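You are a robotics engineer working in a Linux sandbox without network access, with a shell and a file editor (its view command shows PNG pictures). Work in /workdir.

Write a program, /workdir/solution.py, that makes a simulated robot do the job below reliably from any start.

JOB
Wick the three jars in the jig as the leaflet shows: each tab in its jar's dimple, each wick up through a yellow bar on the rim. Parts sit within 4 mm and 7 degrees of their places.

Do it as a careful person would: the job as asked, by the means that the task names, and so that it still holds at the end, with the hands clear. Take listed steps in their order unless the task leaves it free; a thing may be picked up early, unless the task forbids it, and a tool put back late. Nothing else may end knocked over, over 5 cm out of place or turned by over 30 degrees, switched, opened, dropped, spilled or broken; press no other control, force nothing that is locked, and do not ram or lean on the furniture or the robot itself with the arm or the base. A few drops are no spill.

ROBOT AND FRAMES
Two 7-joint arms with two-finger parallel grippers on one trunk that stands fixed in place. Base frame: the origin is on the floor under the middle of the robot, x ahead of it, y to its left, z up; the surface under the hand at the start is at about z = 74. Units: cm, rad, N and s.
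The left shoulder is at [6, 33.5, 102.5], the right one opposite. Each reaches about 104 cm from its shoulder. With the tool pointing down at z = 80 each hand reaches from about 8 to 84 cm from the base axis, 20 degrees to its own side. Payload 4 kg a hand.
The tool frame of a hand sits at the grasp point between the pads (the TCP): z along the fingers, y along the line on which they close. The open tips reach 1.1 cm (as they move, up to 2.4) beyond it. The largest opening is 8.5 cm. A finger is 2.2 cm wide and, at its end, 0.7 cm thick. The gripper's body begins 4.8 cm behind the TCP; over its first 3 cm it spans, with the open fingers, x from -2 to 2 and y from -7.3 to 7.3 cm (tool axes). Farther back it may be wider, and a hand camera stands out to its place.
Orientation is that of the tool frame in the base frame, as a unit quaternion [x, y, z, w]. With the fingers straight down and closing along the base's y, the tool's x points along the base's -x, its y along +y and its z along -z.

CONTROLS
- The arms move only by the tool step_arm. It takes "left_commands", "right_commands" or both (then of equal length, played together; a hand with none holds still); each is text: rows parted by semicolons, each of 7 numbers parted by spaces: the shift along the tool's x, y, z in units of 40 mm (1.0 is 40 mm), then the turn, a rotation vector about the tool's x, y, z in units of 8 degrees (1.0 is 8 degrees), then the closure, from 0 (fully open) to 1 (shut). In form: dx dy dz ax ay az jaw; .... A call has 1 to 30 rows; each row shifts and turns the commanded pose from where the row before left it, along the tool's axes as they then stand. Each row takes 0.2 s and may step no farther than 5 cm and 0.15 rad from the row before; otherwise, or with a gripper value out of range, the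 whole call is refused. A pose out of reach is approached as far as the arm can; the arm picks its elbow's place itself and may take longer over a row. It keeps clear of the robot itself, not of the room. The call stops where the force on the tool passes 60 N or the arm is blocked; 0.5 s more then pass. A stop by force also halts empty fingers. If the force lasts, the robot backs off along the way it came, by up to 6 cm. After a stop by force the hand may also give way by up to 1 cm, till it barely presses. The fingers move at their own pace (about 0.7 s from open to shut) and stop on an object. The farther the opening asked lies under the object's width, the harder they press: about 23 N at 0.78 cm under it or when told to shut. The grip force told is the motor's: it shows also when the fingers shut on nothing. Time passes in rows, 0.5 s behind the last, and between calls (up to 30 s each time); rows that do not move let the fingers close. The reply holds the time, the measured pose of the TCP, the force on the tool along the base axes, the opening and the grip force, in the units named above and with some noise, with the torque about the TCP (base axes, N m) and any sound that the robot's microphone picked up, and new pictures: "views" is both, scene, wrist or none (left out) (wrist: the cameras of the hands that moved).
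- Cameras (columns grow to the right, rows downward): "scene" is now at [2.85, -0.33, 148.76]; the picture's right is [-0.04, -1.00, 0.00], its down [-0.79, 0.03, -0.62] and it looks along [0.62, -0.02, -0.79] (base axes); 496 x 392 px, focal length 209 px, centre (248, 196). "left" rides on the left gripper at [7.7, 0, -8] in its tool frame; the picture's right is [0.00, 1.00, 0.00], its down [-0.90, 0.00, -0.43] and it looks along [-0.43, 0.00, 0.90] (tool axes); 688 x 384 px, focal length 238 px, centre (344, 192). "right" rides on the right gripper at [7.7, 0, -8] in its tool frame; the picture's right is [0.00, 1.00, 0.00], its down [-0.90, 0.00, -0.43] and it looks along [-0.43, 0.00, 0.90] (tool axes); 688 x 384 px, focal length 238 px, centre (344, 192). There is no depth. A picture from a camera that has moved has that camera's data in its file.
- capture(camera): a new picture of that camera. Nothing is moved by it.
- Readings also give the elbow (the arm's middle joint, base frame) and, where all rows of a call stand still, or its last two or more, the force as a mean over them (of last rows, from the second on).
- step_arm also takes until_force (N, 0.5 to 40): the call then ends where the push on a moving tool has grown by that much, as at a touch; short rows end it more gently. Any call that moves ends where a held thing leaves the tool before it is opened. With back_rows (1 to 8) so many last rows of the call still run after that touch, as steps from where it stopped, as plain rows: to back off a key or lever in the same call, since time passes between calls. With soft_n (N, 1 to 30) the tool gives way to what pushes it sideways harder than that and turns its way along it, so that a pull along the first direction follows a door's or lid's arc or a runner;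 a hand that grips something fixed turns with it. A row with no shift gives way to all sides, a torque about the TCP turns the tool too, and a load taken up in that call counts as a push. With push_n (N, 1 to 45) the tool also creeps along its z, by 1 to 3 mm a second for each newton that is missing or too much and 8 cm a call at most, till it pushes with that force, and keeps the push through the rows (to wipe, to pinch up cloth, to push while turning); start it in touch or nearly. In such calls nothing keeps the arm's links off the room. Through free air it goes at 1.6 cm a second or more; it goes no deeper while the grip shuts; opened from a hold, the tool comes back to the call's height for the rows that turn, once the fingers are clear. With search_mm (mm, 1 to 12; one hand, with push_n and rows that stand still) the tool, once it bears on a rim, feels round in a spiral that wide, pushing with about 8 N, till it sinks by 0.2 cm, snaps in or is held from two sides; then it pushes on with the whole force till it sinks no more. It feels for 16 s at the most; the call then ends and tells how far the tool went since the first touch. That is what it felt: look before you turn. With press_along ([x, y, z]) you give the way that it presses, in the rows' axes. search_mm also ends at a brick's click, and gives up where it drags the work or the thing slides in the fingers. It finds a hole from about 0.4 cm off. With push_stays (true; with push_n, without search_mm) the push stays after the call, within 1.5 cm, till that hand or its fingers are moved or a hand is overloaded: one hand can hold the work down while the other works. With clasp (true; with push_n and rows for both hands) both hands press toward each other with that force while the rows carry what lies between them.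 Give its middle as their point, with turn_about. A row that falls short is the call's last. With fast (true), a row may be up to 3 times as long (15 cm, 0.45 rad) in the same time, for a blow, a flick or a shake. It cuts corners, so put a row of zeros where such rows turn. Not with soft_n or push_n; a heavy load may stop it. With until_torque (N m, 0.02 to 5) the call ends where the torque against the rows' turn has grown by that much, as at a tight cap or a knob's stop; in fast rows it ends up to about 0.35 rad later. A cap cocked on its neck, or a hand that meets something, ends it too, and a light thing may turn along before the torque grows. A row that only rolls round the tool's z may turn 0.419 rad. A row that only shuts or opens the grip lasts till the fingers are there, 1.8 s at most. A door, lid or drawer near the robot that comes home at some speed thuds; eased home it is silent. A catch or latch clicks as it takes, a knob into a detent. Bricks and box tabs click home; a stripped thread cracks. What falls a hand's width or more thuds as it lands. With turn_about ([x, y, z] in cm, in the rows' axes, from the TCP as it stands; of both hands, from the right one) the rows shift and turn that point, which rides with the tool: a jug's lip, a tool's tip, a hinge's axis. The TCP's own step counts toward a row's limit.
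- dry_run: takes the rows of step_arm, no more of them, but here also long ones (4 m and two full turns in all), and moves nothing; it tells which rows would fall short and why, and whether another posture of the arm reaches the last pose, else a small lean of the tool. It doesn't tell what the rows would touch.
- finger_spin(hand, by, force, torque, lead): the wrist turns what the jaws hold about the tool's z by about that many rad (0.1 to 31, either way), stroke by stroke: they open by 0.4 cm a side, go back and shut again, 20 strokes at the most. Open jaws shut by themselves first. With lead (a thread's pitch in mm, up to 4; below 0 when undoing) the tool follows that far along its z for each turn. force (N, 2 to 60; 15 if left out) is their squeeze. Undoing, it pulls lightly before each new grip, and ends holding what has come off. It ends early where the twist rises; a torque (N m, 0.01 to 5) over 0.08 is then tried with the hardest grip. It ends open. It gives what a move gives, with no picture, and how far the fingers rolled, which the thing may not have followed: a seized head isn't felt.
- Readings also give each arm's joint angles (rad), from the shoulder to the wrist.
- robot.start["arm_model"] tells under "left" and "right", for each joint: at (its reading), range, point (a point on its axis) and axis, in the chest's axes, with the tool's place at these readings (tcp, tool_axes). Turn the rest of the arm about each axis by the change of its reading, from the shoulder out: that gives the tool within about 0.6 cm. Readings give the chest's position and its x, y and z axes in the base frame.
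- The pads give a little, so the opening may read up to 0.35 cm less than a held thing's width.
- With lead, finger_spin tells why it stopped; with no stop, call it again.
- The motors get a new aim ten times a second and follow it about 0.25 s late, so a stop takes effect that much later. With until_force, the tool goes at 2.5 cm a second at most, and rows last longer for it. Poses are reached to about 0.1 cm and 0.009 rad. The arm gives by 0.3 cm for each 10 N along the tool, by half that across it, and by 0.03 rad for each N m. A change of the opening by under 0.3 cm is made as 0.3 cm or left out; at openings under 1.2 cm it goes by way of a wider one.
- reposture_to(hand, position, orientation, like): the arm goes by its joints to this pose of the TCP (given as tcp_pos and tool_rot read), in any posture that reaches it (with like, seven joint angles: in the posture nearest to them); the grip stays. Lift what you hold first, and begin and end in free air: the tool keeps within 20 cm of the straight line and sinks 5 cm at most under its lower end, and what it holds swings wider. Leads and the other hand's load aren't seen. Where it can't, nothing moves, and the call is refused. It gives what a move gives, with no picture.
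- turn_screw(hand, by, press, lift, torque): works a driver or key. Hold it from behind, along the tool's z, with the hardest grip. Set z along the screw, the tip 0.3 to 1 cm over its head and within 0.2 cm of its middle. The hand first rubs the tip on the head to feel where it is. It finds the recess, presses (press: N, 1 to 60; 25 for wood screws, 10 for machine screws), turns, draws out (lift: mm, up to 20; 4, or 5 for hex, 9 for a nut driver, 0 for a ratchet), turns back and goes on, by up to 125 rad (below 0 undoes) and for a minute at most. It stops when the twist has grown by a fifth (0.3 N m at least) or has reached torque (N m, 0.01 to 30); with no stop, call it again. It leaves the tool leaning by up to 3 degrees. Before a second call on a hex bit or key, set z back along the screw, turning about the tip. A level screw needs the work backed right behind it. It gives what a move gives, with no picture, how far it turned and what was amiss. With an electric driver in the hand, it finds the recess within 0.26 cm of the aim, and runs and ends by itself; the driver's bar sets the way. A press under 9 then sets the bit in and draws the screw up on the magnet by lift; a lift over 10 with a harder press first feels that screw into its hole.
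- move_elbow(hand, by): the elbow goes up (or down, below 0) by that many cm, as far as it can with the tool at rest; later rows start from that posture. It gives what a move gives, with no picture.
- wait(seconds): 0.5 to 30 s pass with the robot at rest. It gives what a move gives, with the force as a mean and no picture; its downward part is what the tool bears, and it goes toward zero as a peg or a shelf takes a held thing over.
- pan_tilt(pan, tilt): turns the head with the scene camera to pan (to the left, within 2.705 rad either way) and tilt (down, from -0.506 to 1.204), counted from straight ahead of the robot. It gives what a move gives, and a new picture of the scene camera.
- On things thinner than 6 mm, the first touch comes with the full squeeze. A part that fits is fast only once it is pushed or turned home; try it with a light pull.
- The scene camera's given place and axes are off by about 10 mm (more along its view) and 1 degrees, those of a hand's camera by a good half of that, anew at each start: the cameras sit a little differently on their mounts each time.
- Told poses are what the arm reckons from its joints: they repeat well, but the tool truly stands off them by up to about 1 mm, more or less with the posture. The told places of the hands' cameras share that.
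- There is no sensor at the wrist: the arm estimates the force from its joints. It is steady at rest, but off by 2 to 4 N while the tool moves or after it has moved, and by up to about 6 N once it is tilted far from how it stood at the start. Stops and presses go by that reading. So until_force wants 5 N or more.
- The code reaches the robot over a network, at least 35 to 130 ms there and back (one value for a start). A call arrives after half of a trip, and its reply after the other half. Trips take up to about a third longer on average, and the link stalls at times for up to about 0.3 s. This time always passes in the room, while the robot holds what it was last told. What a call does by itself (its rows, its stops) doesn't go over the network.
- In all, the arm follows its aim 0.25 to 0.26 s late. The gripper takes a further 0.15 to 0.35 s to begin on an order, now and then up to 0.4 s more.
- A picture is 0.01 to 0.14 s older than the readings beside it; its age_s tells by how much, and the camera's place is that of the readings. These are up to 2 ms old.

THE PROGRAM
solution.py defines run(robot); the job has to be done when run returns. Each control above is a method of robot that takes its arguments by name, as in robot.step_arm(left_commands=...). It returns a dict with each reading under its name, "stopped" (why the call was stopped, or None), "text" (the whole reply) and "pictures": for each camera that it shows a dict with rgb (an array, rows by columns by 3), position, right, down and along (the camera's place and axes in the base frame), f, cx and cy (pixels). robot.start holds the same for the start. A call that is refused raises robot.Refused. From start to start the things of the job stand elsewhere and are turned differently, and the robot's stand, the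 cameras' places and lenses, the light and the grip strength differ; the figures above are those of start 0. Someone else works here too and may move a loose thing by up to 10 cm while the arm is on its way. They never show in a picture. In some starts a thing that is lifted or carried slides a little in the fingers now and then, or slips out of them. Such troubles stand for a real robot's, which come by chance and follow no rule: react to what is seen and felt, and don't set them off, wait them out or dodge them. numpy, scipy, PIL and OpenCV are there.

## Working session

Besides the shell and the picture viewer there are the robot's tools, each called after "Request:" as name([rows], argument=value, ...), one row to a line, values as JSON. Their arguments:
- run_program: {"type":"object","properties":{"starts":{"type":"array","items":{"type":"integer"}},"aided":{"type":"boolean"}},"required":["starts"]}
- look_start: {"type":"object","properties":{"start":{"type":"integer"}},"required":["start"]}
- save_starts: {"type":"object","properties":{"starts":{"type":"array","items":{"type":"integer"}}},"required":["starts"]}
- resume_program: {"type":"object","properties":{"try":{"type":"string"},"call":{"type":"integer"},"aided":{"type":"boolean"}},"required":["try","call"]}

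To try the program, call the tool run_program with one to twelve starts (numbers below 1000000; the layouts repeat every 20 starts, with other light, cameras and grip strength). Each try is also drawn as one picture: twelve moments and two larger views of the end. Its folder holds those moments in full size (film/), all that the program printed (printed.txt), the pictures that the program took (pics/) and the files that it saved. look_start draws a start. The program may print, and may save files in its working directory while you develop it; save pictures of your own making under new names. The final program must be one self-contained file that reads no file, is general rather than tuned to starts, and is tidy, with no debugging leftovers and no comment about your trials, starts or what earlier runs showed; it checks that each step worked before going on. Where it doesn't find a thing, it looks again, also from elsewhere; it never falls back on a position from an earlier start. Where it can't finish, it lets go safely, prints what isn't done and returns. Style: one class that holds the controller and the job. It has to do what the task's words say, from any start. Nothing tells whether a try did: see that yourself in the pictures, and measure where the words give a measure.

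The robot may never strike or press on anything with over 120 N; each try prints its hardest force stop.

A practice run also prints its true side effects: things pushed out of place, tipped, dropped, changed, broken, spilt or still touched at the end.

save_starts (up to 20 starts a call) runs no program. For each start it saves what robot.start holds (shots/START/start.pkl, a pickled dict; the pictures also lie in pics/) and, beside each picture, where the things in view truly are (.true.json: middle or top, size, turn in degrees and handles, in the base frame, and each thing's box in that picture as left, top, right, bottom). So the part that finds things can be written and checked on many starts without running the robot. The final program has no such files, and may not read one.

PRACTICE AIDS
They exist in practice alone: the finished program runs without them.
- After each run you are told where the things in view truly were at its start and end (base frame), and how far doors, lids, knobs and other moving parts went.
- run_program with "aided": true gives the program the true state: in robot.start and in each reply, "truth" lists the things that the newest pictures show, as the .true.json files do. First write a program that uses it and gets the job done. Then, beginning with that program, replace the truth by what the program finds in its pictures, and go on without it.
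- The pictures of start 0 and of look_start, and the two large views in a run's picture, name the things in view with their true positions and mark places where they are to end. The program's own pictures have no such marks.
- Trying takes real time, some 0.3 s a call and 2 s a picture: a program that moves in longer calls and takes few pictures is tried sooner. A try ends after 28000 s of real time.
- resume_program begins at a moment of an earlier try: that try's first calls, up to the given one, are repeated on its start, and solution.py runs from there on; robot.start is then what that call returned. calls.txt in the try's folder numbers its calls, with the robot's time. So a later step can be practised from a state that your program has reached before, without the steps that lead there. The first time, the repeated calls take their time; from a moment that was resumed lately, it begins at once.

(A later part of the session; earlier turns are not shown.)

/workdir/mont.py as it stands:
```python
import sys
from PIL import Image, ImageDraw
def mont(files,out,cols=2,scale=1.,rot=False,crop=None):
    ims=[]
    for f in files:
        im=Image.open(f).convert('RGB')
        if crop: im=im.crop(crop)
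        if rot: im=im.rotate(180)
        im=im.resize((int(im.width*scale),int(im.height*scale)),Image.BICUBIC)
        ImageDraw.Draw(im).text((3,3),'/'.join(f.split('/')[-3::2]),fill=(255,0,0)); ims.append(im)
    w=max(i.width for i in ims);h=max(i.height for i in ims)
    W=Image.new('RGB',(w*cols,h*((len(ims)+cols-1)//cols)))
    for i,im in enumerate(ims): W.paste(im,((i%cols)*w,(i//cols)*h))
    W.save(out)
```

View /workdir/pics/a.png

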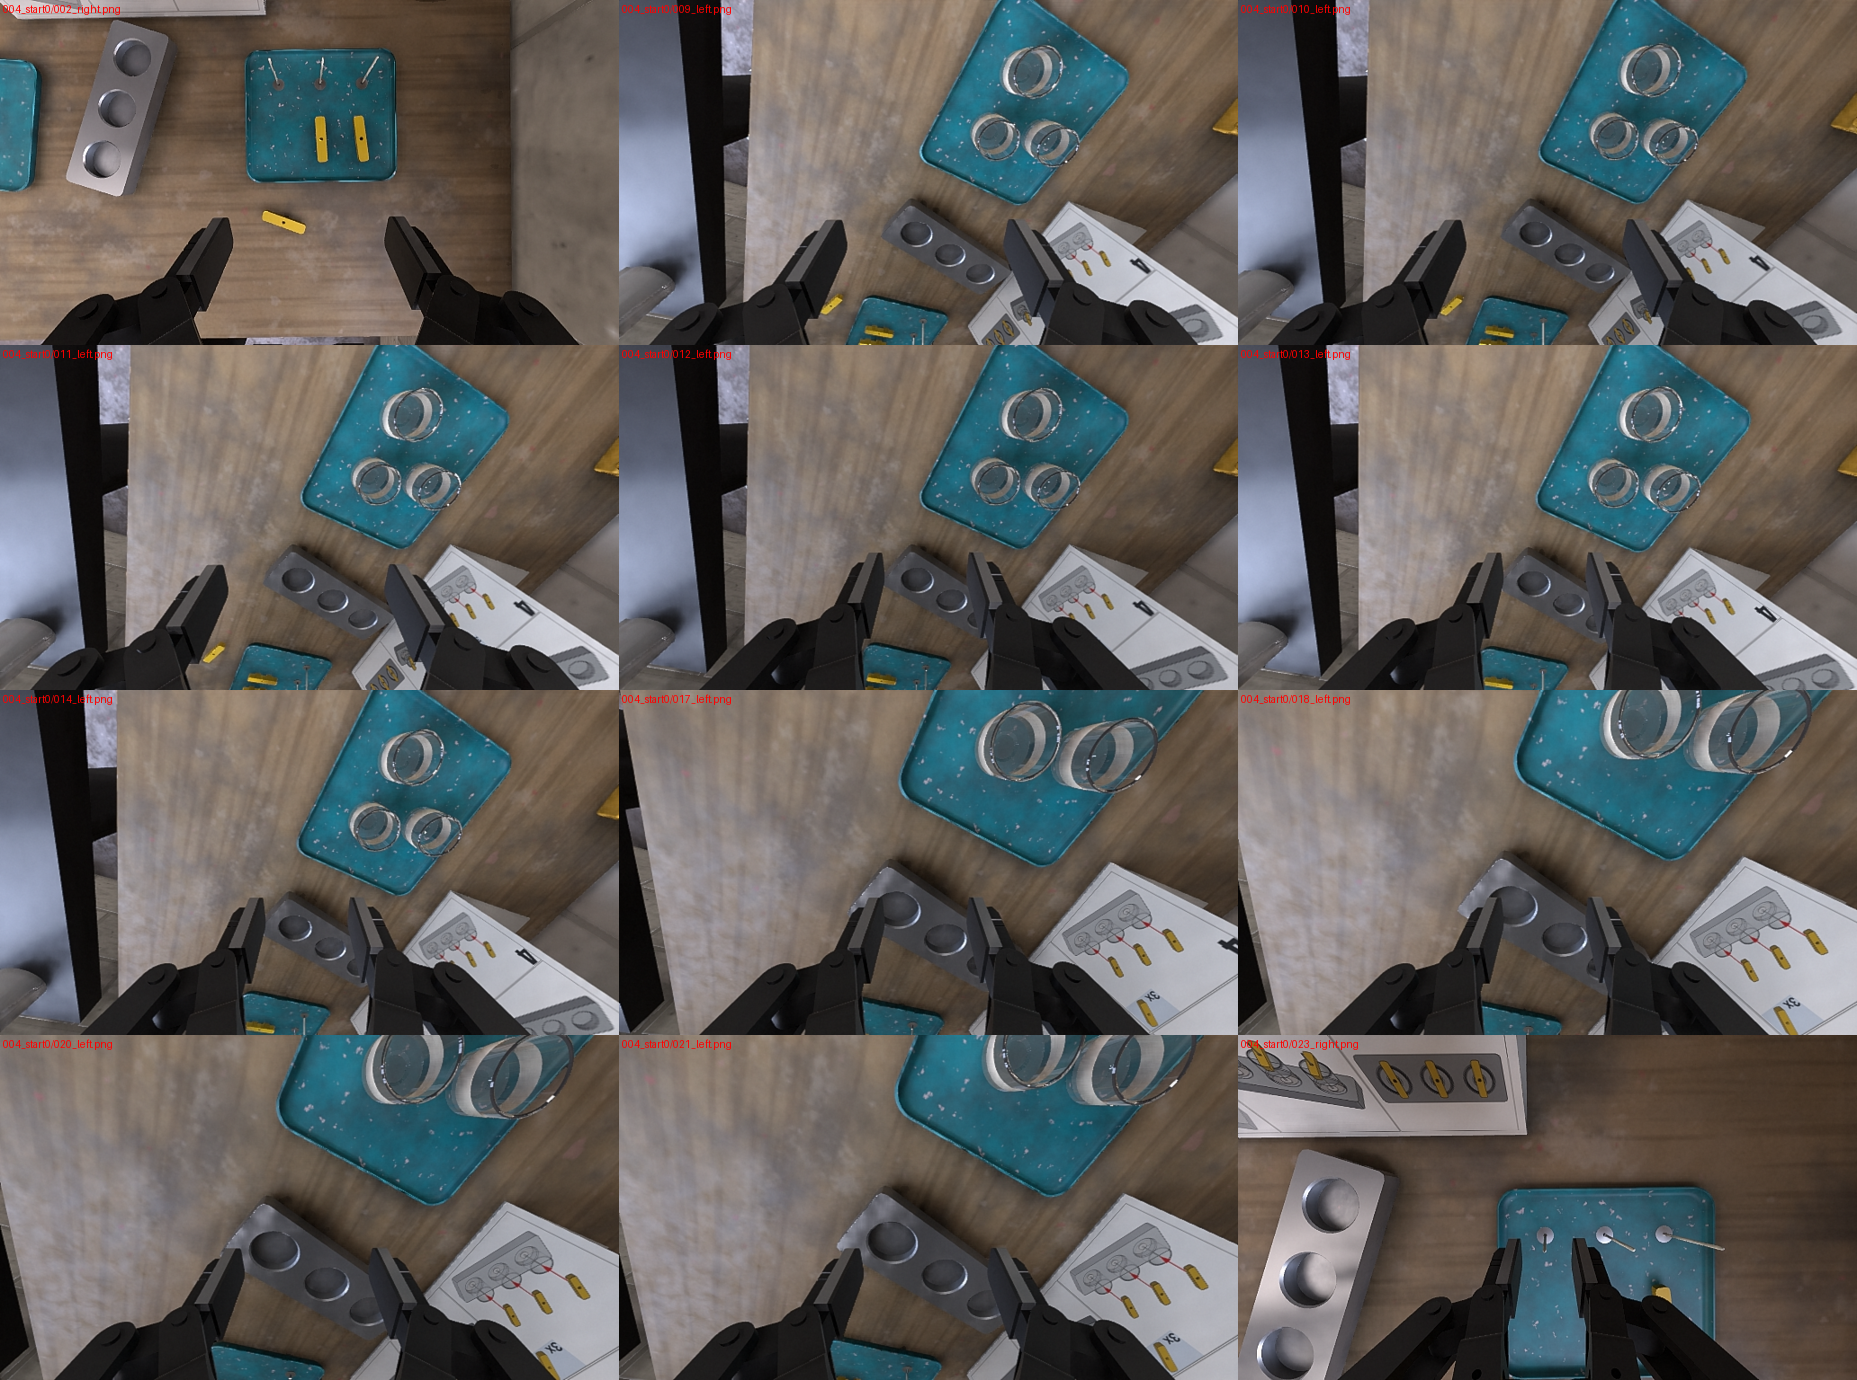

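```bash
cd /workdir; grep -m3 -E "stopped in|allow" runs/004_start0/printed.txt | cut -c1-600;  grep -m1 -E "blocked" runs/004_start0/printed.txt | cut -c1-600; cat > kin0.py <<'E'
import pickle,numpy as np,re
from lib0 import *
d=pickle.load(open('shots/0/start.pkl','rb'))
def fk(h,q):
    m=d['arm_model'][h]; R=np.eye(3); t=np.zeros(3); P=[];A=[]
    for i in range(7):
        a=np.array(m['axis'][i]);a/=np.linalg.norm(a);p=np.array(m['point'][i])
        P.append(R@p+t);A.append(R@a)
        Q=Rot.from_rotvec(a*(q[i]-m['at'][i])).as_matrix()
        t=R@(p-Q@p)+t;R=R@Q
    p=R@m['tcp']+t;Rt=R@np.array(m['tool_axes']).T
    Jm=np.vstack([np.cross(A,p-np.array(P)).T/100,np.array(A).T])
    return p+[0,0,102.48],Rt,Jm,np.array(P)+[0,0,102.48]
def sim(h,q0,q1,W=np.ones(7)):
    p0,R0,_,_=fk(h,q0);p1,R1,_,_=fk(h,q1);q=np.array(q0);rv=Rot.from_matrix(R1@R0.T).as_rotvec()
    for s in np.r_[np.linspace(0,1,60),1,1]:
        p,R,Jm,_=fk(h,q)
        e=np.r_[(p0+s*(p1-p0)-p)/100,Rot.from_matrix(Rot.from_rotvec(rv*s).as_matrix()@R0@R.T).as_rotvec()]
        q=q+W*(np.linalg.pinv(Jm*W)@e)
    return q
if __name__=='__main__':
  for run in ['003','004']:
    last={h:d[h+'_joint angles'] for h in ('left','right')}
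    for l in open(f'runs/{run}_start0/printed.txt'):
        m=re.match(r'(left|right) t ([\d.]+) .*(\[[^\]]*\])$',l.strip())
        if not m: continue
        h=m[1];q=eval(m[3]);qs=sim(h,last[h],q)
        if np.abs(np.array(q)-last[h]).max()>.15: print(h,m[2],np.round(q,2),'dq',np.round(np.array(q)-last[h],2),'miss',np.round(q-qs,2)[:3],'elb',np.round(fk(h,q)[3][3]))
        last[h]=q
E
python3 kin0.py
```

```text
left joints allow a turn about the tool's z of: [0.0, -6.109]
right t 38.1 err [-0.05  0.01  2.22] [0.1  0.1  0.13] F [-0.6, 0.5, 1.4] gap 0.29 17.9 stopped in row 5 (right hand): the force on the tool changed by as much as was asked (hand on the other arm); the commanded pose now lies on the row's line, as far along as the tool got [0.67, 0.855, -0.035, 1.276, 0.515, 0.82, -1.311]
right joints allow a turn about the tool's z of: [2.269, -4.712]
right t 47.4 err [0.22 0.21 5.15] [ -0.87  -1.79 -32.52] F [1.5, 1.0, 1.2] gap 8.51 0.0 stopped in row 6 (right hand): the arm was blocked (upper arm on something outside); the commanded pose is now the measured one [-0.84, 0.901, -1.141, 1.676, 0.634, 0.796, 0.665]
left 2.5 [-0.5   0.3  -0.58  1.72  0.18  1.18  3.02] dq [-0.52 -0.25 -0.02  0.32 -0.12 -0.1   0.48] miss [-0.01  0.   -0.02] elb [ 16.  39. 143.]
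right 4.8 [ 0.23  0.67 -0.76  1.51  1.15  0.96  1.72] dq [ 0.82  0.31  0.52 -0.03  0.81 -0.53 -0.73] miss [ 0.01 -0.01  0.02] elb [ 31. -28. 136.]
right 6.2 [ 0.44  1.01 -0.72  0.93  1.18  1.1   1.94] dq [ 0.21  0.34  0.05 -0.58  0.03  0.14  0.22] miss [-0.    0.   -0.01] elb [ 38. -18. 125.]
right 7.4 [ 0.22  0.88 -0.74  1.25  1.21  0.94  1.88] dq [-0.23 -0.13 -0.02  0.32  0.03 -0.16 -0.06] miss [-0.    0.   -0.01] elb [ 38. -27. 130.]
right 8.6 [-0.    0.79 -0.75  1.44  1.2   0.8   1.93] dq [-0.22 -0.09 -0.01  0.19 -0.01 -0.14  0.05] miss [ 0.01 -0.01  0.02] elb [ 36. -34. 132.]
right 11.2 [ 0.44  1.12 -0.65  1.03  1.29  0.95  1.76] dq [ 0.44  0.33  0.09 -0.41  0.09  0.15 -0.17] miss [-0.    0.   -0.01] elb [ 40. -17. 121.]
right 13.1 [ 0.26  1.   -0.64  1.32  1.36  0.8   1.68] dq [-0.18 -0.12  0.02  0.29  0.07 -0.15 -0.08] miss [-0.  0. -0.] elb [ 40. -25. 126.]
right 14.5 [ 0.06  0.91 -0.61  1.53  1.44  0.66  1.65] dq [-0.19 -0.09  0.02  0.21  0.08 -0.15 -0.03] miss [-0.  0. -0.] elb [ 39. -32. 129.]
right 16.2 [ 0.26  1.09 -0.92  0.8   0.79  1.5   2.27] dq [ 0.19  0.18 -0.31 -0.73 -0.65  0.85  0.62] miss [-0.  0. -0.] elb [ 42. -24. 123.]
right 18.1 [ 0.24  1.17 -0.88  0.91  0.82  1.35  2.23] dq [-0.02  0.08  0.04  0.11  0.03 -0.15 -0.04] miss [ 0.   -0.    0.01] elb [ 44. -25. 119.]
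right 19.4 [ 0.27  1.08 -0.93  0.75  0.78  1.56  2.29] dq [ 0.03 -0.09 -0.05 -0.16 -0.03  0.21  0.06] miss [-0.    0.   -0.02] elb [ 42. -24. 123.]
right 21.8 [-0.37  1.   -0.97  1.08  0.78  1.4   2.68] dq [-0.64 -0.08 -0.04  0.33 -0.   -0.16  0.39] miss [ 0.01 -0.01  0.02] elb [ 38. -47. 126.]
right 23.6 [-0.51  0.7  -1.08  1.88  0.74  1.02  2.25] dq [-0.13 -0.3  -0.1   0.79 -0.04 -0.39 -0.43] miss [-0.    0.01 -0.01] elb [ 29. -47. 135.]
right 24.8 [-0.38  0.86 -0.88  1.96  0.95  0.81  2.09] dq [ 0.12  0.15  0.19  0.08  0.2  -0.21 -0.16] miss [ 0.   -0.    0.01] elb [ 35. -46. 130.]
right 27.4 [-0.57  1.2  -1.37  1.96  1.29  1.25  3.06] dq [-0.18  0.34 -0.49 -0.    0.34  0.44  0.97] miss [-0.06  0.2  -0.24] elb [ 38. -55. 118.]
right 30.2 [-0.52  1.45 -1.5   2.53  2.06  1.64  1.25] dq [ 0.04  0.25 -0.14  0.57  0.77  0.39 -1.81] miss [-0.02  0.2  -0.19] elb [ 42. -55. 108.]
right 32.1 [-0.61  1.18 -1.76  1.89  1.14  1.62  1.81] dq [-0.08 -0.26 -0.26 -0.64 -0.92 -0.02  0.55] miss [-0.02 -0.06  0.06] elb [ 37. -56. 119.]
left 34.6 [-0.17  0.77 -0.49  1.28  0.36  1.18  2.8 ] dq [ 0.33  0.47  0.08 -0.44  0.19 -0.   -0.22] miss [-0.01  0.   -0.01] elb [ 35.  39. 133.]
left 36.4 [-0.1   0.81 -0.44  1.42  0.38  1.    2.72] dq [ 0.06  0.04  0.05  0.14  0.01 -0.18 -0.08] miss [ 0.01 -0.    0.02] elb [ 36.  37. 132.]
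left 38.7 [ 0.74  0.59  0.68  2.31  0.67 -0.34  2.18] dq [ 0.84 -0.22  1.12  0.89  0.29 -1.34 -0.54] miss [0.05 0.02 0.07] elb [ 24.  18. 137.]
right 3.0 [-0.51  0.34 -0.78  1.71  0.26  1.2   1.24] dq [ 0.08 -0.02  0.5   0.17 -0.09 -0.3  -1.21] miss [ 0.01 -0.    0.02] elb [ 18. -40. 142.]
right 6.1 [-0.33  0.12 -0.46  2.    0.19  0.6  -0.26] dq [ 0.18 -0.22  0.31  0.29 -0.07 -0.6  -1.49] miss [ 0.02 -0.    0.02] elb [ 10. -35. 144.]
left 11.4 [-0.38  1.27 -2.05  1.5   1.26  2.05  3.06] dq [-0.4   0.72 -1.49  0.11  0.97  0.77  0.52] miss [-0.05  0.73 -1.17] elb [ 43.  49. 116.]
left 18.6 [-0.21  1.41 -2.03  1.43  1.48  2.05  3.06] dq [ 0.17  0.12  0.02 -0.11  0.18  0.    0.  ] miss [ 0.03  0.05 -0.08] elb [ 46.  43. 110.]
right 28.0 [-0.    0.66 -0.26  1.59  0.48  0.53 -0.54] dq [ 0.33  0.53  0.2  -0.42  0.29 -0.07 -0.28] miss [ 0.01 -0.    0.01] elb [ 32. -34. 136.]
right 30.2 [ 0.06  0.74 -0.17  1.66  0.52  0.36 -0.61] dq [ 0.06  0.08  0.09  0.08  0.05 -0.17 -0.07] miss [ 0. -0.  0.] elb [ 34. -32. 134.]
right 33.2 [-0.03  0.62 -0.3   1.58  0.48  0.58 -0.53] dq [-0.09 -0.11 -0.14 -0.08 -0.05  0.21  0.09] miss [-0.01  0.   -0.02] elb [ 30. -34. 137.]
right 35.2 [ 0.65  0.79 -0.06  1.22  0.5   0.95 -1.25] dq [ 0.68  0.17  0.24 -0.36  0.02  0.37 -0.72] miss [ 0. -0.  0.] elb [ 30. -15. 132.]
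right 41.6 [ 0.54  0.8  -0.29  1.19  0.67  1.02 -1.34] dq [-0.13 -0.06 -0.26 -0.09  0.15  0.2  -0.03] miss [-0.11  0.02 -0.23] elb [ 32. -18. 132.]
right 44.8 [-0.77  0.66 -0.99  1.82  0.62  0.58  0.06] dq [-1.31 -0.14 -0.7   0.63 -0.05 -0.44  1.4 ] miss [-0.01  0.01 -0.03] elb [ 24. -51. 136.]
right 47.4 [-0.84  0.9  -1.14  1.68  0.63  0.8   0.66] dq [-0.07  0.24 -0.15 -0.14  0.01  0.21  0.61] miss [ 0.01 -0.03  0.05] elb [ 27. -58. 129.]
right 49.4 [-0.81  0.94 -1.11  1.65  0.62  0.81  0.82] dq [ 0.03  0.04  0.03 -0.03 -0.01  0.01  0.16] miss [ 0.01 -0.03  0.04] elb [ 28. -58. 128.]
right 55.6 [ 0.32  0.35 -0.38  1.72  0.39  0.71 -0.55] dq [ 1.16 -0.55  0.77  0.09 -0.19 -0.16 -1.4 ] miss [ 0.19 -0.05  0.27] elb [ 20. -29. 142.]
right 60.3 [ 1.21  0.59  0.65  2.44 -0.02 -1.08 -0.35] dq [ 0.88  0.24  1.03  0.73 -0.41 -1.79  0.2 ] miss [-0.38 -0.37 -0.7 ] elb [ 15. -11. 137.]
left 64.9 [-0.53  1.1  -1.6   1.47  0.85  1.28  0.64] dq [-0.46 -0.41  0.45  0.13 -0.8  -0.77 -2.42] miss [-0.17 -0.41  0.61] elb [ 37.  53. 122.]
left 66.8 [-0.8   1.61 -1.73  1.65  0.83  0.98  0.91] dq [-0.26  0.51 -0.14  0.17 -0.02 -0.31  0.27] miss [ 0.    0.   -0.01] elb [ 34.  64. 102.]
```

```bash
cd /workdir
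python3 -c "
from mont import *
d='runs/004_start0/pics/'
mont([d+f'{k:03d}_right.png' for k in (25,26,27,29,31,32)],'pics/a.png',3,1.7,crop=(170,60,520,384))
"
```

```text
(no output)
```

View /workdir/pics/a.png

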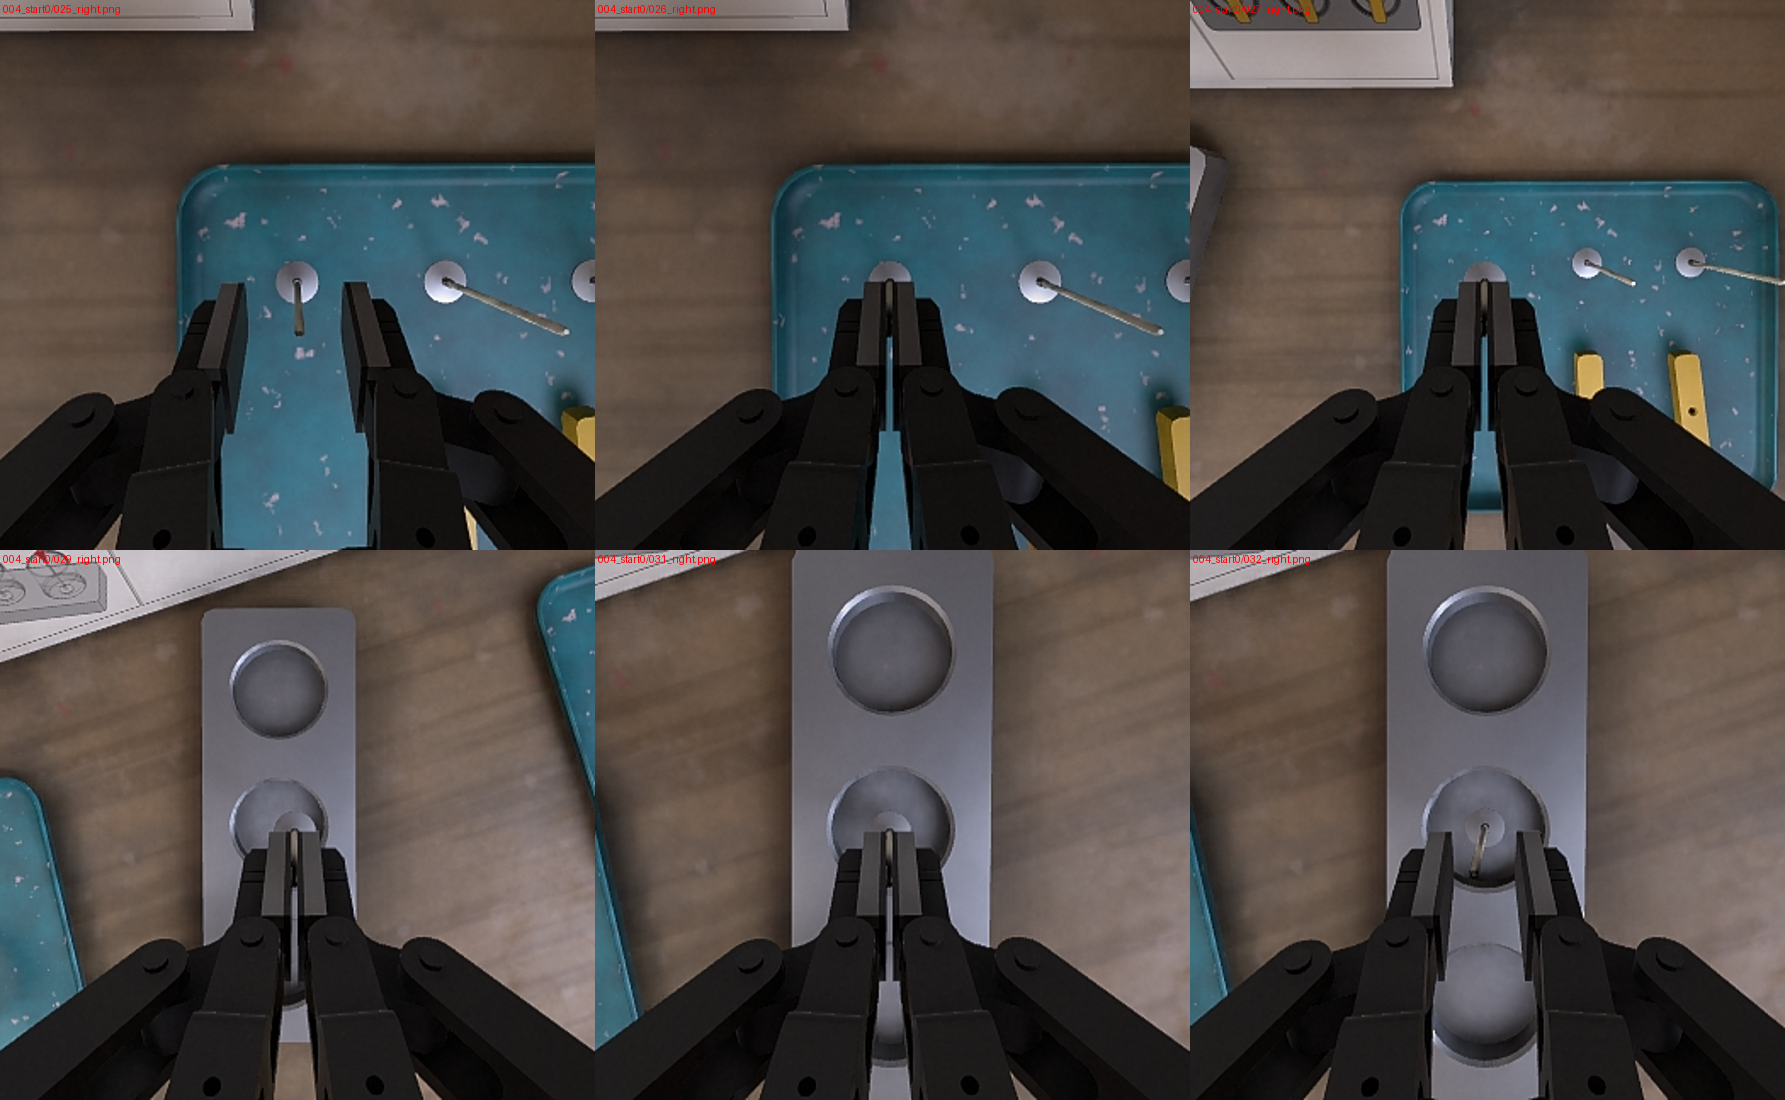

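```bash
mkdir -p /workdir/src; cd /workdir; cat > src/a_head.py <<'E'
"""Wick three candle jars: jars into the jig, wicks into the jars, bars over the wicks.

Lengths are in cm, angles in rad, places in the base frame unless a name says otherwise.
"""
from types import SimpleNamespace as Record

import cv2
import numpy as np
from scipy import ndimage
from scipy.optimize import least_squares
from scipy.spatial.transform import Rotation

# The parts.
TRAY_HALF, TRAY_FLOOR, TRAY_LIP = np.array([12.5, 11.0]), 0.4, 1.3
JIG_HALF, JIG_HEIGHT = np.array([13.5, 4.75]), 2.6
POCKET_PITCH, POCKET_FLOOR, POCKET_MOUTH = 8.5, 1.2, 3.2
JAR_RADIUS, JAR_HEIGHT, DIMPLE_FLOOR = 2.8, 5.8, 0.4
WICK_LENGTH, TAB_RADIUS = 8.6, 1.0
BAR_HALF, BAR_HEIGHT, BAR_FEET = np.array([3.7, 0.8]), 1.5, 0.45

# The robot.
HANDS = ("left", "right")
FULL_GAP = 8.5
UP = np.array([0.0, 0.0, 1.0])
DEG = np.pi / 180


def unit(v):
    return v / np.linalg.norm(v, axis=-1, keepdims=True)


def turn(rotvec):
    return Rotation.from_rotvec(rotvec).as_matrix()


def rotvec(matrix):
    return Rotation.from_matrix(matrix).as_rotvec()


def level(angle):
    """The horizontal unit vector at this bearing."""
    return np.stack([np.cos(angle), np.sin(angle), np.zeros_like(angle)], -1)


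def wrap(angle, period=2 * np.pi):
    return (angle + period / 2) % period - period / 2


def tool_axes(heading, lean):
    """Fingers down, leaning toward `heading`, with the camera on that side of the hand."""
    x = np.cos(lean) * level(heading) + np.sin(lean) * UP
    z = np.sin(lean) * level(heading) - np.cos(lean) * UP
    return np.stack([x, np.cross(z, x), z], -1)


def tip_reach(gap):
    """How far the finger tips stand beyond the TCP; they swing on links of 5.7 cm."""
    return np.sqrt(5.7 ** 2 - (gap / 2 - 0.5) ** 2) - 3.3


def hand_hull(gap):
    """Points on the outside of fingers, body and camera, in the tool frame."""
    tip, half = tip_reach(gap), gap / 2
    knuckle = 4.6 + 0.32 * gap
    slabs = [(tip, 1.1, half, half + 0.7), (tip - 0.5, 1.1, half, half + 0.7),
             (tip - 1.1, 1.1, half, half + 1.35), (tip - 2.2, 1.1, half, half + 1.4),
             (tip - 3.7, 1.4, half, half + 2.0), (-4.8, 2.0, 0.0, knuckle - 0.8),
             (-6.3, 2.0, 0.0, knuckle), (-7.8, 3.8, 0.0, knuckle), (-10.5, 3.8, 0.0, 4.0),
             (-14.0, 4.6, 0.0, 4.6)]
    points = [(x, side * y, z) for z, wide, inner, outer in slabs for side in (-1, 1)
              for x in np.linspace(-wide, wide, 5)
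              for y in np.linspace(inner, outer, 2 + int(outer - inner))]
    points += [(x, y, z) for x, z in ((5.5, -8.0), (7.7, -7.5), (9.8, -7.5), (10.5, -10.5))
               for y in np.linspace(-6.5, 6.5, 11)]
    return np.array(points)


def box_distance(xy, centre, yaw, half):
    """Signed distance of points from a turned rectangle."""
    along, across = level(yaw)[:2], level(yaw + np.pi / 2)[:2]
    d = np.abs(np.stack([(xy - centre) @ along, (xy - centre) @ across], -1)) - half
    return np.linalg.norm(np.maximum(d, 0), axis=-1) + np.minimum(d.max(-1), 0)

E
cat > src/c_motion.py <<'E'

class WickingJob:
    """Drives the two arms and does the job."""

    def __init__(self, robot):
        self.robot = robot
        self.reading = robot.start
        self.aim = {hand: self.pose(hand) for hand in HANDS}
        self.gap = {hand: FULL_GAP for hand in HANDS}
        self.table = 74.0
        self.wall = min(self.aim["right"][0][1] - 10.0, -46.0)
        self.things = []

    # ------------------------------------------------------------------ kinematics

    def pose(self, hand):
        return (np.array(self.reading[hand + "_tcp_pos"], float),
                Rotation.from_quat(self.reading[hand + "_tool_rot"]).as_matrix())

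    def joints(self, hand):
        return np.array(self.reading[hand + "_joint angles"], float)

    def forward(self, hand, q):
        """TCP, tool axes, joint points and joint axes for a batch of postures."""
        model = self.robot.start["arm_model"][hand]
        axes = np.tile(np.array(self.robot.start["chest axes"], float).T, (len(q), 1, 1))
        shift = np.tile(np.array(self.robot.start["chest position"], float), (len(q), 1))
        points, directions = [], []
        for i in range(7):
            point, axis = np.array(model["point"][i]), unit(np.array(model["axis"][i]))
            points.append(axes @ point + shift)
            directions.append(axes @ axis)
            axes = axes @ turn(np.outer(q[:, i] - model["at"][i], axis))
            shift = points[-1] - axes @ point
        return (axes @ np.array(model["tcp"]) + shift, axes @ np.array(model["tool_axes"]).T,
                np.stack(points, 1), np.stack(directions, 1))

    def ik_step(self, hand, q, place, axes):
        """The least joint motion toward these poses, as the arm makes it, and what was missing."""
        tcp, now, points, directions = self.forward(hand, q)
        jacobian = np.concatenate([np.cross(directions, tcp[:, None] - points) / 100, directions], 2)
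        miss = np.concatenate([(place - tcp) / 100, rotvec(axes @ now.transpose(0, 2, 1))], 1)
        square = jacobian.transpose(0, 2, 1) @ jacobian + 1e-5 * np.eye(6)
        step = (jacobian @ np.linalg.solve(square, miss[..., None]))[..., 0]
        step /= np.maximum(1, np.abs(step).max(1, keepdims=True) / 0.4)
        return q + step, np.linalg.norm(miss * [100, 100, 100, 20, 20, 20], axis=1)

    def ease(self, hand, q):
        """Room left to joint limits, wall and other arm: 1 is plenty, 0 is none."""
        limits = np.array(self.robot.start["arm_model"][hand]["range"])
        tcp, axes, points, _ = self.forward(hand, q)
        room = np.minimum(q - limits[:, 0], limits[:, 1] - q).min(1)
        links = np.concatenate([points[:, 2:], (tcp - 6 * axes[:, :, 2])[:, None],
                                (tcp + axes @ [6.0, 0.0, -9.0])[:, None]], 1)
        other = HANDS[hand == "left"]
        far_tcp, _, far, _ = self.forward(other, self.joints(other)[None])
        far = np.concatenate([far[0, 2:], (far[0, 6:] + far_tcp) / 2, far_tcp])
        apart = np.linalg.norm(links[:, :, None] - far, axis=-1).min((1, 2))
        return np.min([(room - 0.05) / 0.35, (q[:, 3] - 0.3) / 0.5, (apart - 17) / 6,
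                       (links[..., 1].min(1) - 8 - self.wall) / 5,
                       (points[:, 3, 2] - self.table - 25) / 10, np.ones(len(q))], 0)

    def follow(self, hand, q, place, axes, steps):
        """Predict straight moves: the end postures, the least ease on the way, the joint travel."""
        start, start_axes, _, _ = self.forward(hand, q)
        swing = rotvec(axes @ start_axes.transpose(0, 2, 1))
        least, travel = np.ones(len(q)), np.zeros(len(q))
        for share in [*np.linspace(0, 1, steps + 1)[1:], 1.0, 1.0]:
            after, miss = self.ik_step(hand, q, start + share * (place - start),
                                       turn(share * swing) @ start_axes)
            travel += np.linalg.norm(after - q, axis=1)
            q = after
            least = np.minimum(least, self.ease(hand, q))
        return q, np.where(miss < 0.2, least, -1 - miss), travel

    def postures(self, hand, place, axes):
        """Postures with the elbow swung to either side for each pose: (pose index, q, ease)."""
        model = self.robot.start["arm_model"][hand]
        sense = np.sign(model["axis"][0][2])
        swings = np.array([-0.7, -0.35, 0.0, 0.35, 0.7])
        index, swing = np.repeat(np.arange(len(place)), len(swings)), np.tile(swings, len(place))
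        place, axes = place[index], axes[index]
        reach = place - 31 * axes[:, :, 2] - model["point"][1]
        bearing = np.arctan2(reach[:, 1], reach[:, 0])
        roll = wrap(np.arctan2(axes[:, 0, 1], -axes[:, 1, 1]) - bearing)
        q = np.tile([0.0, 0.65, 0.0, 1.55, 0.0, 0.7, 0.0], (len(index), 1))
        q[:, 0], q[:, 2], q[:, 6] = sense * bearing + swing, 1.8 * swing, sense * roll
        for _ in range(16):
            q, miss = self.ik_step(hand, q, place, axes)
        q = wrap(q)
        return index, q, np.where(miss < 0.05, self.ease(hand, q), -1 - miss)

    def clearance(self, place, axes, gap, ignore=()):
        """The least distance of the hand, at each of these poses, from the known things."""
        hull = place[:, None] + hand_hull(gap) @ axes.transpose(0, 2, 1)
        xy, least = hull[..., :2], np.full(len(place), 5.0)
        for thing in self.things:
            if any(thing is other for other in ignore):
                continue
            if thing.kind == "tray":
                beside = np.abs(box_distance(xy, thing.at[:2], thing.yaw, TRAY_HALF - 0.35)) - 0.35
            elif thing.half is None:
                beside = np.linalg.norm(xy - thing.at[:2], axis=-1) - thing.radius
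            else:
                beside = box_distance(xy, thing.at[:2], thing.yaw, thing.half)
            least = np.minimum(least, np.maximum(beside, hull[..., 2] - thing.top).min(1))
        return least

    def choose(self, hand, plans):
        """The best of these plans, with the posture to begin it in.

        A plan has a list of poses, joined by straight moves, and a cost of its own.
        """
        if not plans:
            return None
        legs = [(np.array([plan.poses[i][0] for plan in plans]),
                 np.array([plan.poses[i][1] for plan in plans])) for i in range(len(plans[0].poses))]
        index, first, least = self.postures(hand, *legs[0])
        keep = least > 0
        if not keep.any():
            return None
        index, first, least = index[keep], first[keep], least[keep]
        q, travel = first, 0.3 * np.linalg.norm(first - self.joints(hand), axis=1)
        for before, (place, axes) in zip(legs, legs[1:]):
            length = np.linalg.norm(place - before[0], axis=1).max()
            swing = np.linalg.norm(rotvec(axes @ before[1].transpose(0, 2, 1)), axis=1).max()
            q, ease, moved = self.follow(hand, q, place[index], axes[index],
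                                         int(max(length / 4, swing / 0.2)) + 1)
            least, travel = np.minimum(least, ease), travel + moved
        cost = np.array([plan.cost for plan in plans])[index] + 6 * (1 - least) ** 2 + 0.4 * travel
        best = np.argmin(np.where(least > 0, cost, np.inf))
        if least[best] <= 0:
            return None
        plan = plans[index[best]]
        plan.posture, plan.ease = first[best], least[best]
        return plan

    # ------------------------------------------------------------------ motion

    def send(self, hand, rows, **options):
        """Play rows of (shift, turn) in the tool's axes, with the opening last asked for."""
        jaw = float(np.clip(1 - self.gap[hand] / FULL_GAP, 0, 1))
        text = "; ".join(" ".join(f"{v:.5f}" for v in (*shift / 4, *swing / (8 * DEG), jaw))
                         for shift, swing in rows)
        self.reading = self.robot.step_arm(**{hand + "_commands": text}, **options)
        return self.reading["stopped"]

    def move(self, hand, place, axes=None, step=4.0, **options):
        """Go straight to a pose; tells why the move was stopped, if it was."""
        start, start_axes = self.aim[hand]
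        place, axes = np.array(place, float), start_axes if axes is None else axes
        swing = rotvec(start_axes.T @ axes)
        count = int(max(np.linalg.norm(place - start) / step, np.linalg.norm(swing) / 0.14)) + 1
        rows = [((start_axes @ turn(swing * k / count)).T @ (place - start) / count, swing / count)
                for k in range(count)]
        stopped = None
        while rows and not stopped:
            stopped, rows = self.send(hand, rows[:30], **options), rows[30:]
        reached, reached_axes = self.pose(hand)
        if not stopped and (np.linalg.norm(reached - place) > 0.6
                            or np.linalg.norm(rotvec(reached_axes.T @ axes)) > 2.5 * DEG):
            stopped = "the arm fell short"
        self.aim[hand] = (reached, reached_axes) if stopped else (place, axes)
        return stopped

    def set_gap(self, hand, gap):
        """Open or shut the fingers; gives the opening that they then have."""
        self.gap[hand] = gap
        self.send(hand, [(np.zeros(3), np.zeros(3))])
        return self.reading[hand + "_finger_gap"]

    def reposture(self, hand, place, axes, posture):
        self.reading = self.robot.reposture_to(
            hand=hand, position=[float(v) for v in place], like=[float(v) for v in posture],
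            orientation=[float(v) for v in Rotation.from_matrix(axes).as_quat()])
        self.aim[hand] = (place, axes)
E
cat > src/z_dev1.py <<'E'

import time
def run(robot):
    j=WickingJob(robot)
    def truth(name): return [t for t in j.reading.get('truth',[]) if t['name']==name]
    def rep(h,msg=''):
        p,R=j.pose(h); a,A=j.aim[h]
        print(msg,h,'t',j.reading['time'],'p',p,'err',np.round(p-a,2),np.round(rotvec(R@A.T)/DEG,1),'F',j.reading[h+'_ft_force'],'gap',j.reading[h+'_finger_gap'],j.reading[h+'_grasp_force'],j.reading['stopped'] or '')
    def go(h,p,R,**kw):
        j.move(h,p,R,**kw); rep(h)
    def snap(h,name=None):
        r=robot.capture(camera=h)
        if name: print('   truth',[(t['centre'],t['yaw'],t['tilt'],t['foot_top_z']) for t in r['truth'] if t['name']==name])
    def begin(h,plans):
        t=time.process_time(); plan=j.choose(h,plans); print('plan',time.process_time()-t,{k:v for k,v in vars(plan).items() if k not in('poses',)})
        j.reposture(h,*plan.poses[0],plan.posture); rep(h,'reposture'); print(j.joints(h),j.reading['text'][:0]); return plan
    j.wall=-64
    for h,c in (('right',np.array([58,-26,74.])),('left',np.array([60,24,74.]))):
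        s=1 if h=='left' else -1
        def view(psi,lean,off,z):
            R=tool_axes(psi*DEG,lean*DEG); return (c+np.array([*off,z])-R@[7.7,0,-8],R)
        V=[view(0,25,(0,0),34),view(-70*s,25,(0,-3*s),26),view(-100*s,0,(-6,4*s),26),view(0,45,(-2,0),24),view(80*s,25,(0,0),26),view(100*s,0,(-4,-8*s),26),view(0,0,(6,0),26),view(0,25,(0,-10*s),22)]
        begin(h,[Record(poses=V,cost=0)]); snap(h)
        for v in V[1:]: go(h,*v); snap(h)
        begin(h,[Record(poses=[(np.array([36,s*36,100.]),tool_axes(0.,10*DEG))],cost=0)])
    a=-18*DEG; P=np.array([64.1,0.6,0])
    h='left'; L=25*DEG
    for k,c in ((1,[67.7,27.5]),(0,[59.8,25.3])):
        g=np.array([*c,79.2]); d=P+k*8.5*level(a)+80*UP
        plan=begin(h,[Record(cost=0,a=x,b=y,poses=[(g+12*UP,tool_axes(x,L)),(g,tool_axes(x,L)),(g+8*UP,tool_axes(x,L)),(d+7.2*UP,tool_axes(y,L)),(d,tool_axes(y,L))]) for x in np.array([0,30])*DEG for y in (a,a-.3)])
        j.set_gap(h,7.6); snap(h); go(h,*plan.poses[1],step=2.5); j.set_gap(h,4.8); rep(h); snap(h)
        go(h,*plan.poses[2]); snap(h,'candle jar'); go(h,*plan.poses[3]); snap(h,'candle jar'); go(h,d+2.2*UP,None); snap(h)
        go(h,d-.6*UP,None,step=.4,until_force=6); snap(h,'candle jar'); j.set_gap(h,7); go(h,d+12*UP,None); snap(h,'candle jar')
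    begin(h,[Record(poses=[(np.array([36,36,100.]),tool_axes(0.,10*DEG))],cost=0)])
    h='right'
    for k,c,L,ah in ((1,[68.3,-25],25*DEG,1.2),(0,[68.3,-32],15*DEG,.7)):
        g=np.array([*c,83.2])-ah*level(0.); d=P+k*8.5*level(a)+84.4*UP-ah*level(a)
        A,B=tool_axes(0.,L),tool_axes(a,L)
        plan=begin(h,[Record(cost=0,poses=[(g+9*UP,A),(g,A),(g+8.5*UP,A),(d+7.3*UP,B),(d,B)])])
        j.set_gap(h,3); snap(h); go(h,*plan.poses[1],step=2.5); j.set_gap(h,0); rep(h); snap(h)
        go(h,*plan.poses[2]); snap(h,'tabbed wick'); go(h,*plan.poses[3]); snap(h,'tabbed wick'); go(h,d+1.2*UP,None); snap(h)
        go(h,d-.6*UP,None,step=.2,until_force=5); snap(h,'tabbed wick'); j.set_gap(h,2); snap(h); go(h,d+8*UP,None); snap(h,'tabbed wick')
    L=25*DEG
    g=np.array([58.8,-32,76.4]); d=P+8.5*level(a)+82.55*UP
    plan=begin(h,[Record(cost=0,a=x,poses=[(g+14*UP,tool_axes(x,L)),(g-.1*level(x),tool_axes(x,L)),(g+13*UP,tool_axes(x,L)),(d+7*UP,tool_axes(a,L)),(d,tool_axes(a,L))]) for x in np.array([93,-87])*DEG])
    j.set_gap(h,8.5); snap(h); go(h,*plan.poses[1],step=2.5); snap(h); j.set_gap(h,6.6); rep(h); snap(h)
    go(h,*plan.poses[2]); snap(h,'centring bar')
    go(h,[50,-5,100],tool_axes(0.,L)); snap(h)
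    begin('left',[Record(poses=[(np.array([55,9,93.]),tool_axes(np.pi/2,-55*DEG))],cost=0)]) if False else None
    go(h,*plan.poses[3]); snap(h,'centring bar')
    go(h,d+4*UP,None); snap(h)
    for dx in (.05,.05,.05,-.05,-.05,-.05,-.1,.1): go(h,j.aim[h][0]+[dx,0,0],None)
    go(h,d+3.4*UP-.1*level(a),None); snap(h,'centring bar')
    go(h,d-.6*UP-.1*level(a),None,step=.3,until_force=5); snap(h,'centring bar'); j.set_gap(h,8.5); snap(h); go(h,d+8*UP,None); snap(h,'centring bar')
E
cat src/a_head.py src/c_motion.py src/z_dev1.py > solution.py
cat > fake.py <<'E'
# kinematic stand-in for offline planning checks
import pickle,numpy as np,copy
from scipy.spatial.transform import Rotation
class Fake:
    Refused=ValueError
    def __init__(s,start,mod):
        s.start=pickle.load(open(f'shots/{start}/start.pkl','rb')); s.st=dict(s.start); s.m=mod; s.j=mod.WickingJob(s)
        s.p={h:s.j.pose(h) for h in mod.HANDS}
    def out(s,h,q):
        s.st=dict(s.st); s.st[h+'_joint angles']=list(q); s.st[h+'_tcp_pos']=list(s.p[h][0]); s.st[h+'_tool_rot']=list(Rotation.from_matrix(s.p[h][1]).as_quat()); s.st['truth']=[]; return s.st
    def step_arm(s,left_commands=None,right_commands=None,**kw):
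        h='left' if left_commands else 'right'; q=np.array(s.st[h+'_joint angles'])[None]; p,R=s.p[h]
        for r in (left_commands or right_commands).split(';'):
            v=np.array(r.split(),float); p=p+R@v[:3]*4; R=R@s.m.turn(np.radians(v[3:6]*8))
            for _ in range(2): q,_m=s.j.ik_step(h,q,p[None],R[None])
        s.p[h]=(p,R); return s.out(h,q[0])
    def reposture_to(s,hand,position,orientation,like):
        s.p[hand]=(np.array(position),Rotation.from_quat(orientation).as_matrix()); return s.out(hand,like)
    def capture(s,camera): return s.st
E
python3 -c "
import fake,solution
solution.run(fake.Fake(0,solution))" | grep -E "^plan|Error" | cut -c1-250
```

```text
plan 0.04612751799999992 {'cost': 0, 'posture': array([ 0.58176818,  0.2518446 ,  0.48098915,  1.94275148, -0.10951508,
plan 0.005118392000000083 {'cost': 0, 'posture': array([-0.75814382, -0.07906426, -0.57667884,  2.09514261, -0.09140988,
plan 0.044111047000000014 {'cost': 0, 'posture': array([ 0.60271661,  0.30481053,  0.47521781,  1.8713541 , -0.11832217,
plan 0.004972572000000008 {'cost': 0, 'posture': array([-0.75772377, -0.07829222, -0.5769151 ,  2.09459311, -0.09102352,
plan 0.027025590000000044 {'cost': 0, 'a': np.float64(0.0), 'b': -0.6141592653589794, 'posture': array([ 0.13774472,  0.5873593 ,  0.04292823,  1.60219561,  0.04294013,
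plan 0.02615816000000004 {'cost': 0, 'a': np.float64(0.0), 'b': -0.3141592653589793, 'posture': array([ 0.24922627,  0.44643516,  0.08996723,  1.86353515,  0.08979447,
plan 0.004918062000000001 {'cost': 0, 'posture': array([ 0.45470269, -0.1092423 ,  0.52799047,  2.12381611,  0.05180452,
plan 0.020090588000000076 {'cost': 0, 'posture': array([ 0.20315654,  0.56843513,  0.0633871 ,  1.59962174,  0.06260971,
plan 0.021605238000000027 {'cost': 0, 'posture': array([ 0.01855041,  0.64863284,  0.00434224,  1.38069781,  0.0021049 ,
plan 0.02517298000000001 {'cost': 0, 'a': np.float64(-1.5184364492350666), 'posture': array([ 0.70824331,  0.81016294,  0.82786206,  1.435799  , -0.14199906,
```

Request:
run_program(starts=[0], aided=true)

```text
start 0: the program ran to its end; ended at 172 s after 136 calls; force stops 0; side effects: none; picture: runs/005_start0/film.png
truly, at the start (base frame, cm): jar jig middle [64.1, 0.6, 75.3], turned 162.0 degrees; candle jar middle [59.8, 25.3, 77.3], turned 175.0 degrees; tabbed wick middle [68.3, -25.0, 78.7], turned -90.0 degrees; centring bar middle [45.2, -25.6, 74.7], turned -111.0 degrees; candle jar middle [59.9, 34.3, 77.3], turned -96.0 degrees; tabbed wick middle [68.3, -32.0, 78.7], turned -90.0 degrees; centring bar middle [58.8, -32.0, 75.1], turned 3.0 degrees; candle jar middle [67.7, 27.5, 77.3], turned -96.0 degrees; tabbed wick middle [68.3, -39.0, 78.7], turned -90.0 degrees; centring bar middle [58.8, -38.5, 75.1], turned 7.0 degrees; jar tray middle [62.8, 28.5, 74.6], turned -96.0 degrees; wick tray middle [62.8, -32.0, 74.6], turned -90.0 degrees; wicking leaflet middle [89.8, -2.0, 87.3], turned -90.0 degrees
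truly, at the end (base frame, cm): jar jig middle [64.1, 0.6, 75.3], turned 162.0 degrees; candle jar middle [64.1, 0.6, 78.1], turned 156.0 degrees; tabbed wick middle [72.2, -2.0, 80.1], turned -108.0 degrees; centring bar middle [45.2, -25.6, 74.7], turned -111.0 degrees; candle jar middle [59.9, 34.3, 77.3], turned -96.0 degrees; tabbed wick middle [64.1, 0.6, 80.1], turned -108.0 degrees; centring bar middle [72.1, -2.0, 81.3], turned 72.0 degrees; candle jar middle [72.2, -2.0, 78.1], turned -131.0 degrees; tabbed wick middle [68.3, -39.0, 78.7], turned -90.0 degrees; centring bar middle [58.8, -38.5, 75.1], turned 7.0 degrees; wicking leaflet middle [89.8, -2.0, 87.3], turned -90.0 degrees; wick tray middle [62.8, -32.0, 74.6], turned -90.0 degrees; jar tray middle [62.8, 28.5, 74.6], turned -96.0 degrees
.2 -0.1] F [-1.9, -1.7, 0.7] gap 7.39 16.3 
   truth [([45.2, -25.6, 74.7], -111.0, 0, [74.0, 75.5]), ([58.8, -32.1, 88.2], 3.0, 0, [87.4, 88.9]), ([58.8, -38.5, 75.1], 7.0, 0, [74.4, 75.9])]
 right t 154.9 p [ 50.    -4.98 100.  ] err [0.   0.02 0.  ] [-0.1 -0.1 -0.1] F [-0.3, 0.4, -0.5] gap 7.39 16.5 
 right t 157.1 p [72.22 -2.08 89.42] err [ 0.04 -0.05 -0.13] [-0.1  0.1  0. ] F [0.6, 0.8, 0.2] gap 7.39 16.5 
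   truth [([45.2, -25.6, 74.7], -111.0, 0, [74.0, 75.5]), ([72.2, -2.1, 88.2], 72.0, 0, [87.4, 88.9]), ([58.8, -38.5, 75.1], 7.0, 0, [74.4, 75.9])]
 right t 158.0 p [72.23 -1.95 86.82] err [0.05 0.08 0.27] [ 0.1 -0.3 -0. ] F [0.2, 1.3, 2.2] gap 7.39 16.8 
 right t 158.9 p [72.19 -2.05 86.51] err [-0.04 -0.02 -0.04] [-0.  -0.1 -0.1] F [-0.4, 0.5, -1.0] gap 7.39 16.7 
 right t 159.8 p [72.28 -2.05 86.49] err [-0.   -0.02 -0.06] [-0.  -0.1 -0.1] F [0.5, 0.9, -1.2] gap 7.39 16.8 
 right t 160.6 p [72.28 -2.04 86.52] err [-0.05 -0.01 -0.03] [-0.  -0.1 -0.1] F [0.3, 0.9, -1.0] gap 7.39 16.7 
 right t 161.4 p [72.28 -2.03 86.52] err [-0.   -0.   -0.03] [-0.  -0.1 -0.1] F [0.4, 0.9, -1.0] gap 7.39 16.7 
 right t 162.2 p [72.28 -2.04 86.51] err [ 0.05 -0.01 -0.04] [-0.  -0.1 -0.1] F [0.3, 0.9, -1.0] gap 7.39 16.0 
 right t 163.1 p [72.16 -2.03 86.53] err [-0.02 -0.   -0.02] [-0.  -0.1 -0.1] F [0.0, 0.9, -0.8] gap 7.39 17.0 
 right t 163.9 p [72.06 -2.02 86.54] err [-0.02  0.01 -0.01] [-0.  -0.1 -0.1] F [0.3, 0.6, -0.6] gap 7.39 16.6 
 right t 164.7 p [72.19 -2.05 86.54] err [ 0.01 -0.02 -0.01] [-0.  -0.1 -0.1] F [-0.4, 0.4, -0.6] gap 7.39 16.7 
 right t 165.5 p [72.1  -2.01 85.9 ] err [ 0.01 -0.01 -0.05] [-0.  -0.1 -0.1] F [-0.2, -0.3, 0.4] gap 7.39 16.8 
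   truth [([45.2, -25.6, 74.7], -111.0, 0, [74.0, 75.5]), ([72.1, -2.1, 84.6], 72.0, 0, [83.8, 85.4]), ([58.8, -38.5, 75.1], 7.0, 0, [74.4, 75.9])]
 right t 169.1 p [72.13 -2.   82.55] err [0. 0. 0.] [0. 0. 0.] F [-1.7, -1.2, 1.3] gap 7.39 22.2 stopped in row 14 (right hand): the force on the tool changed by as much as was asked; the commanded pose now lies on the row's line, as far along as the tool got
   truth [([45.2, -25.6, 74.7], -111.0, 0, [74.0, 75.5]), ([72.1, -2.1, 81.3], 72.0, 0, [80.5, 82.0]), ([58.8, -38.5, 75.1], 7.0, 0, [74.4, 75.9])]
 right t 171.8 p [72.22 -2.   90.52] err [ 0.04  0.03 -0.03] [-0.4  0.4  0. ] F [-1.9, -0.3, -0.7] gap 8.51 0.0 
   truth [([45.2, -25.6, 74.7], -111.0, 0, [74.0, 75.5]), ([72.1, -2.0, 81.3], 72.0, 0, [80.5, 82.0]), ([58.8, -38.5, 75.1], 7.0, 0, [74.4, 75.9])]
```

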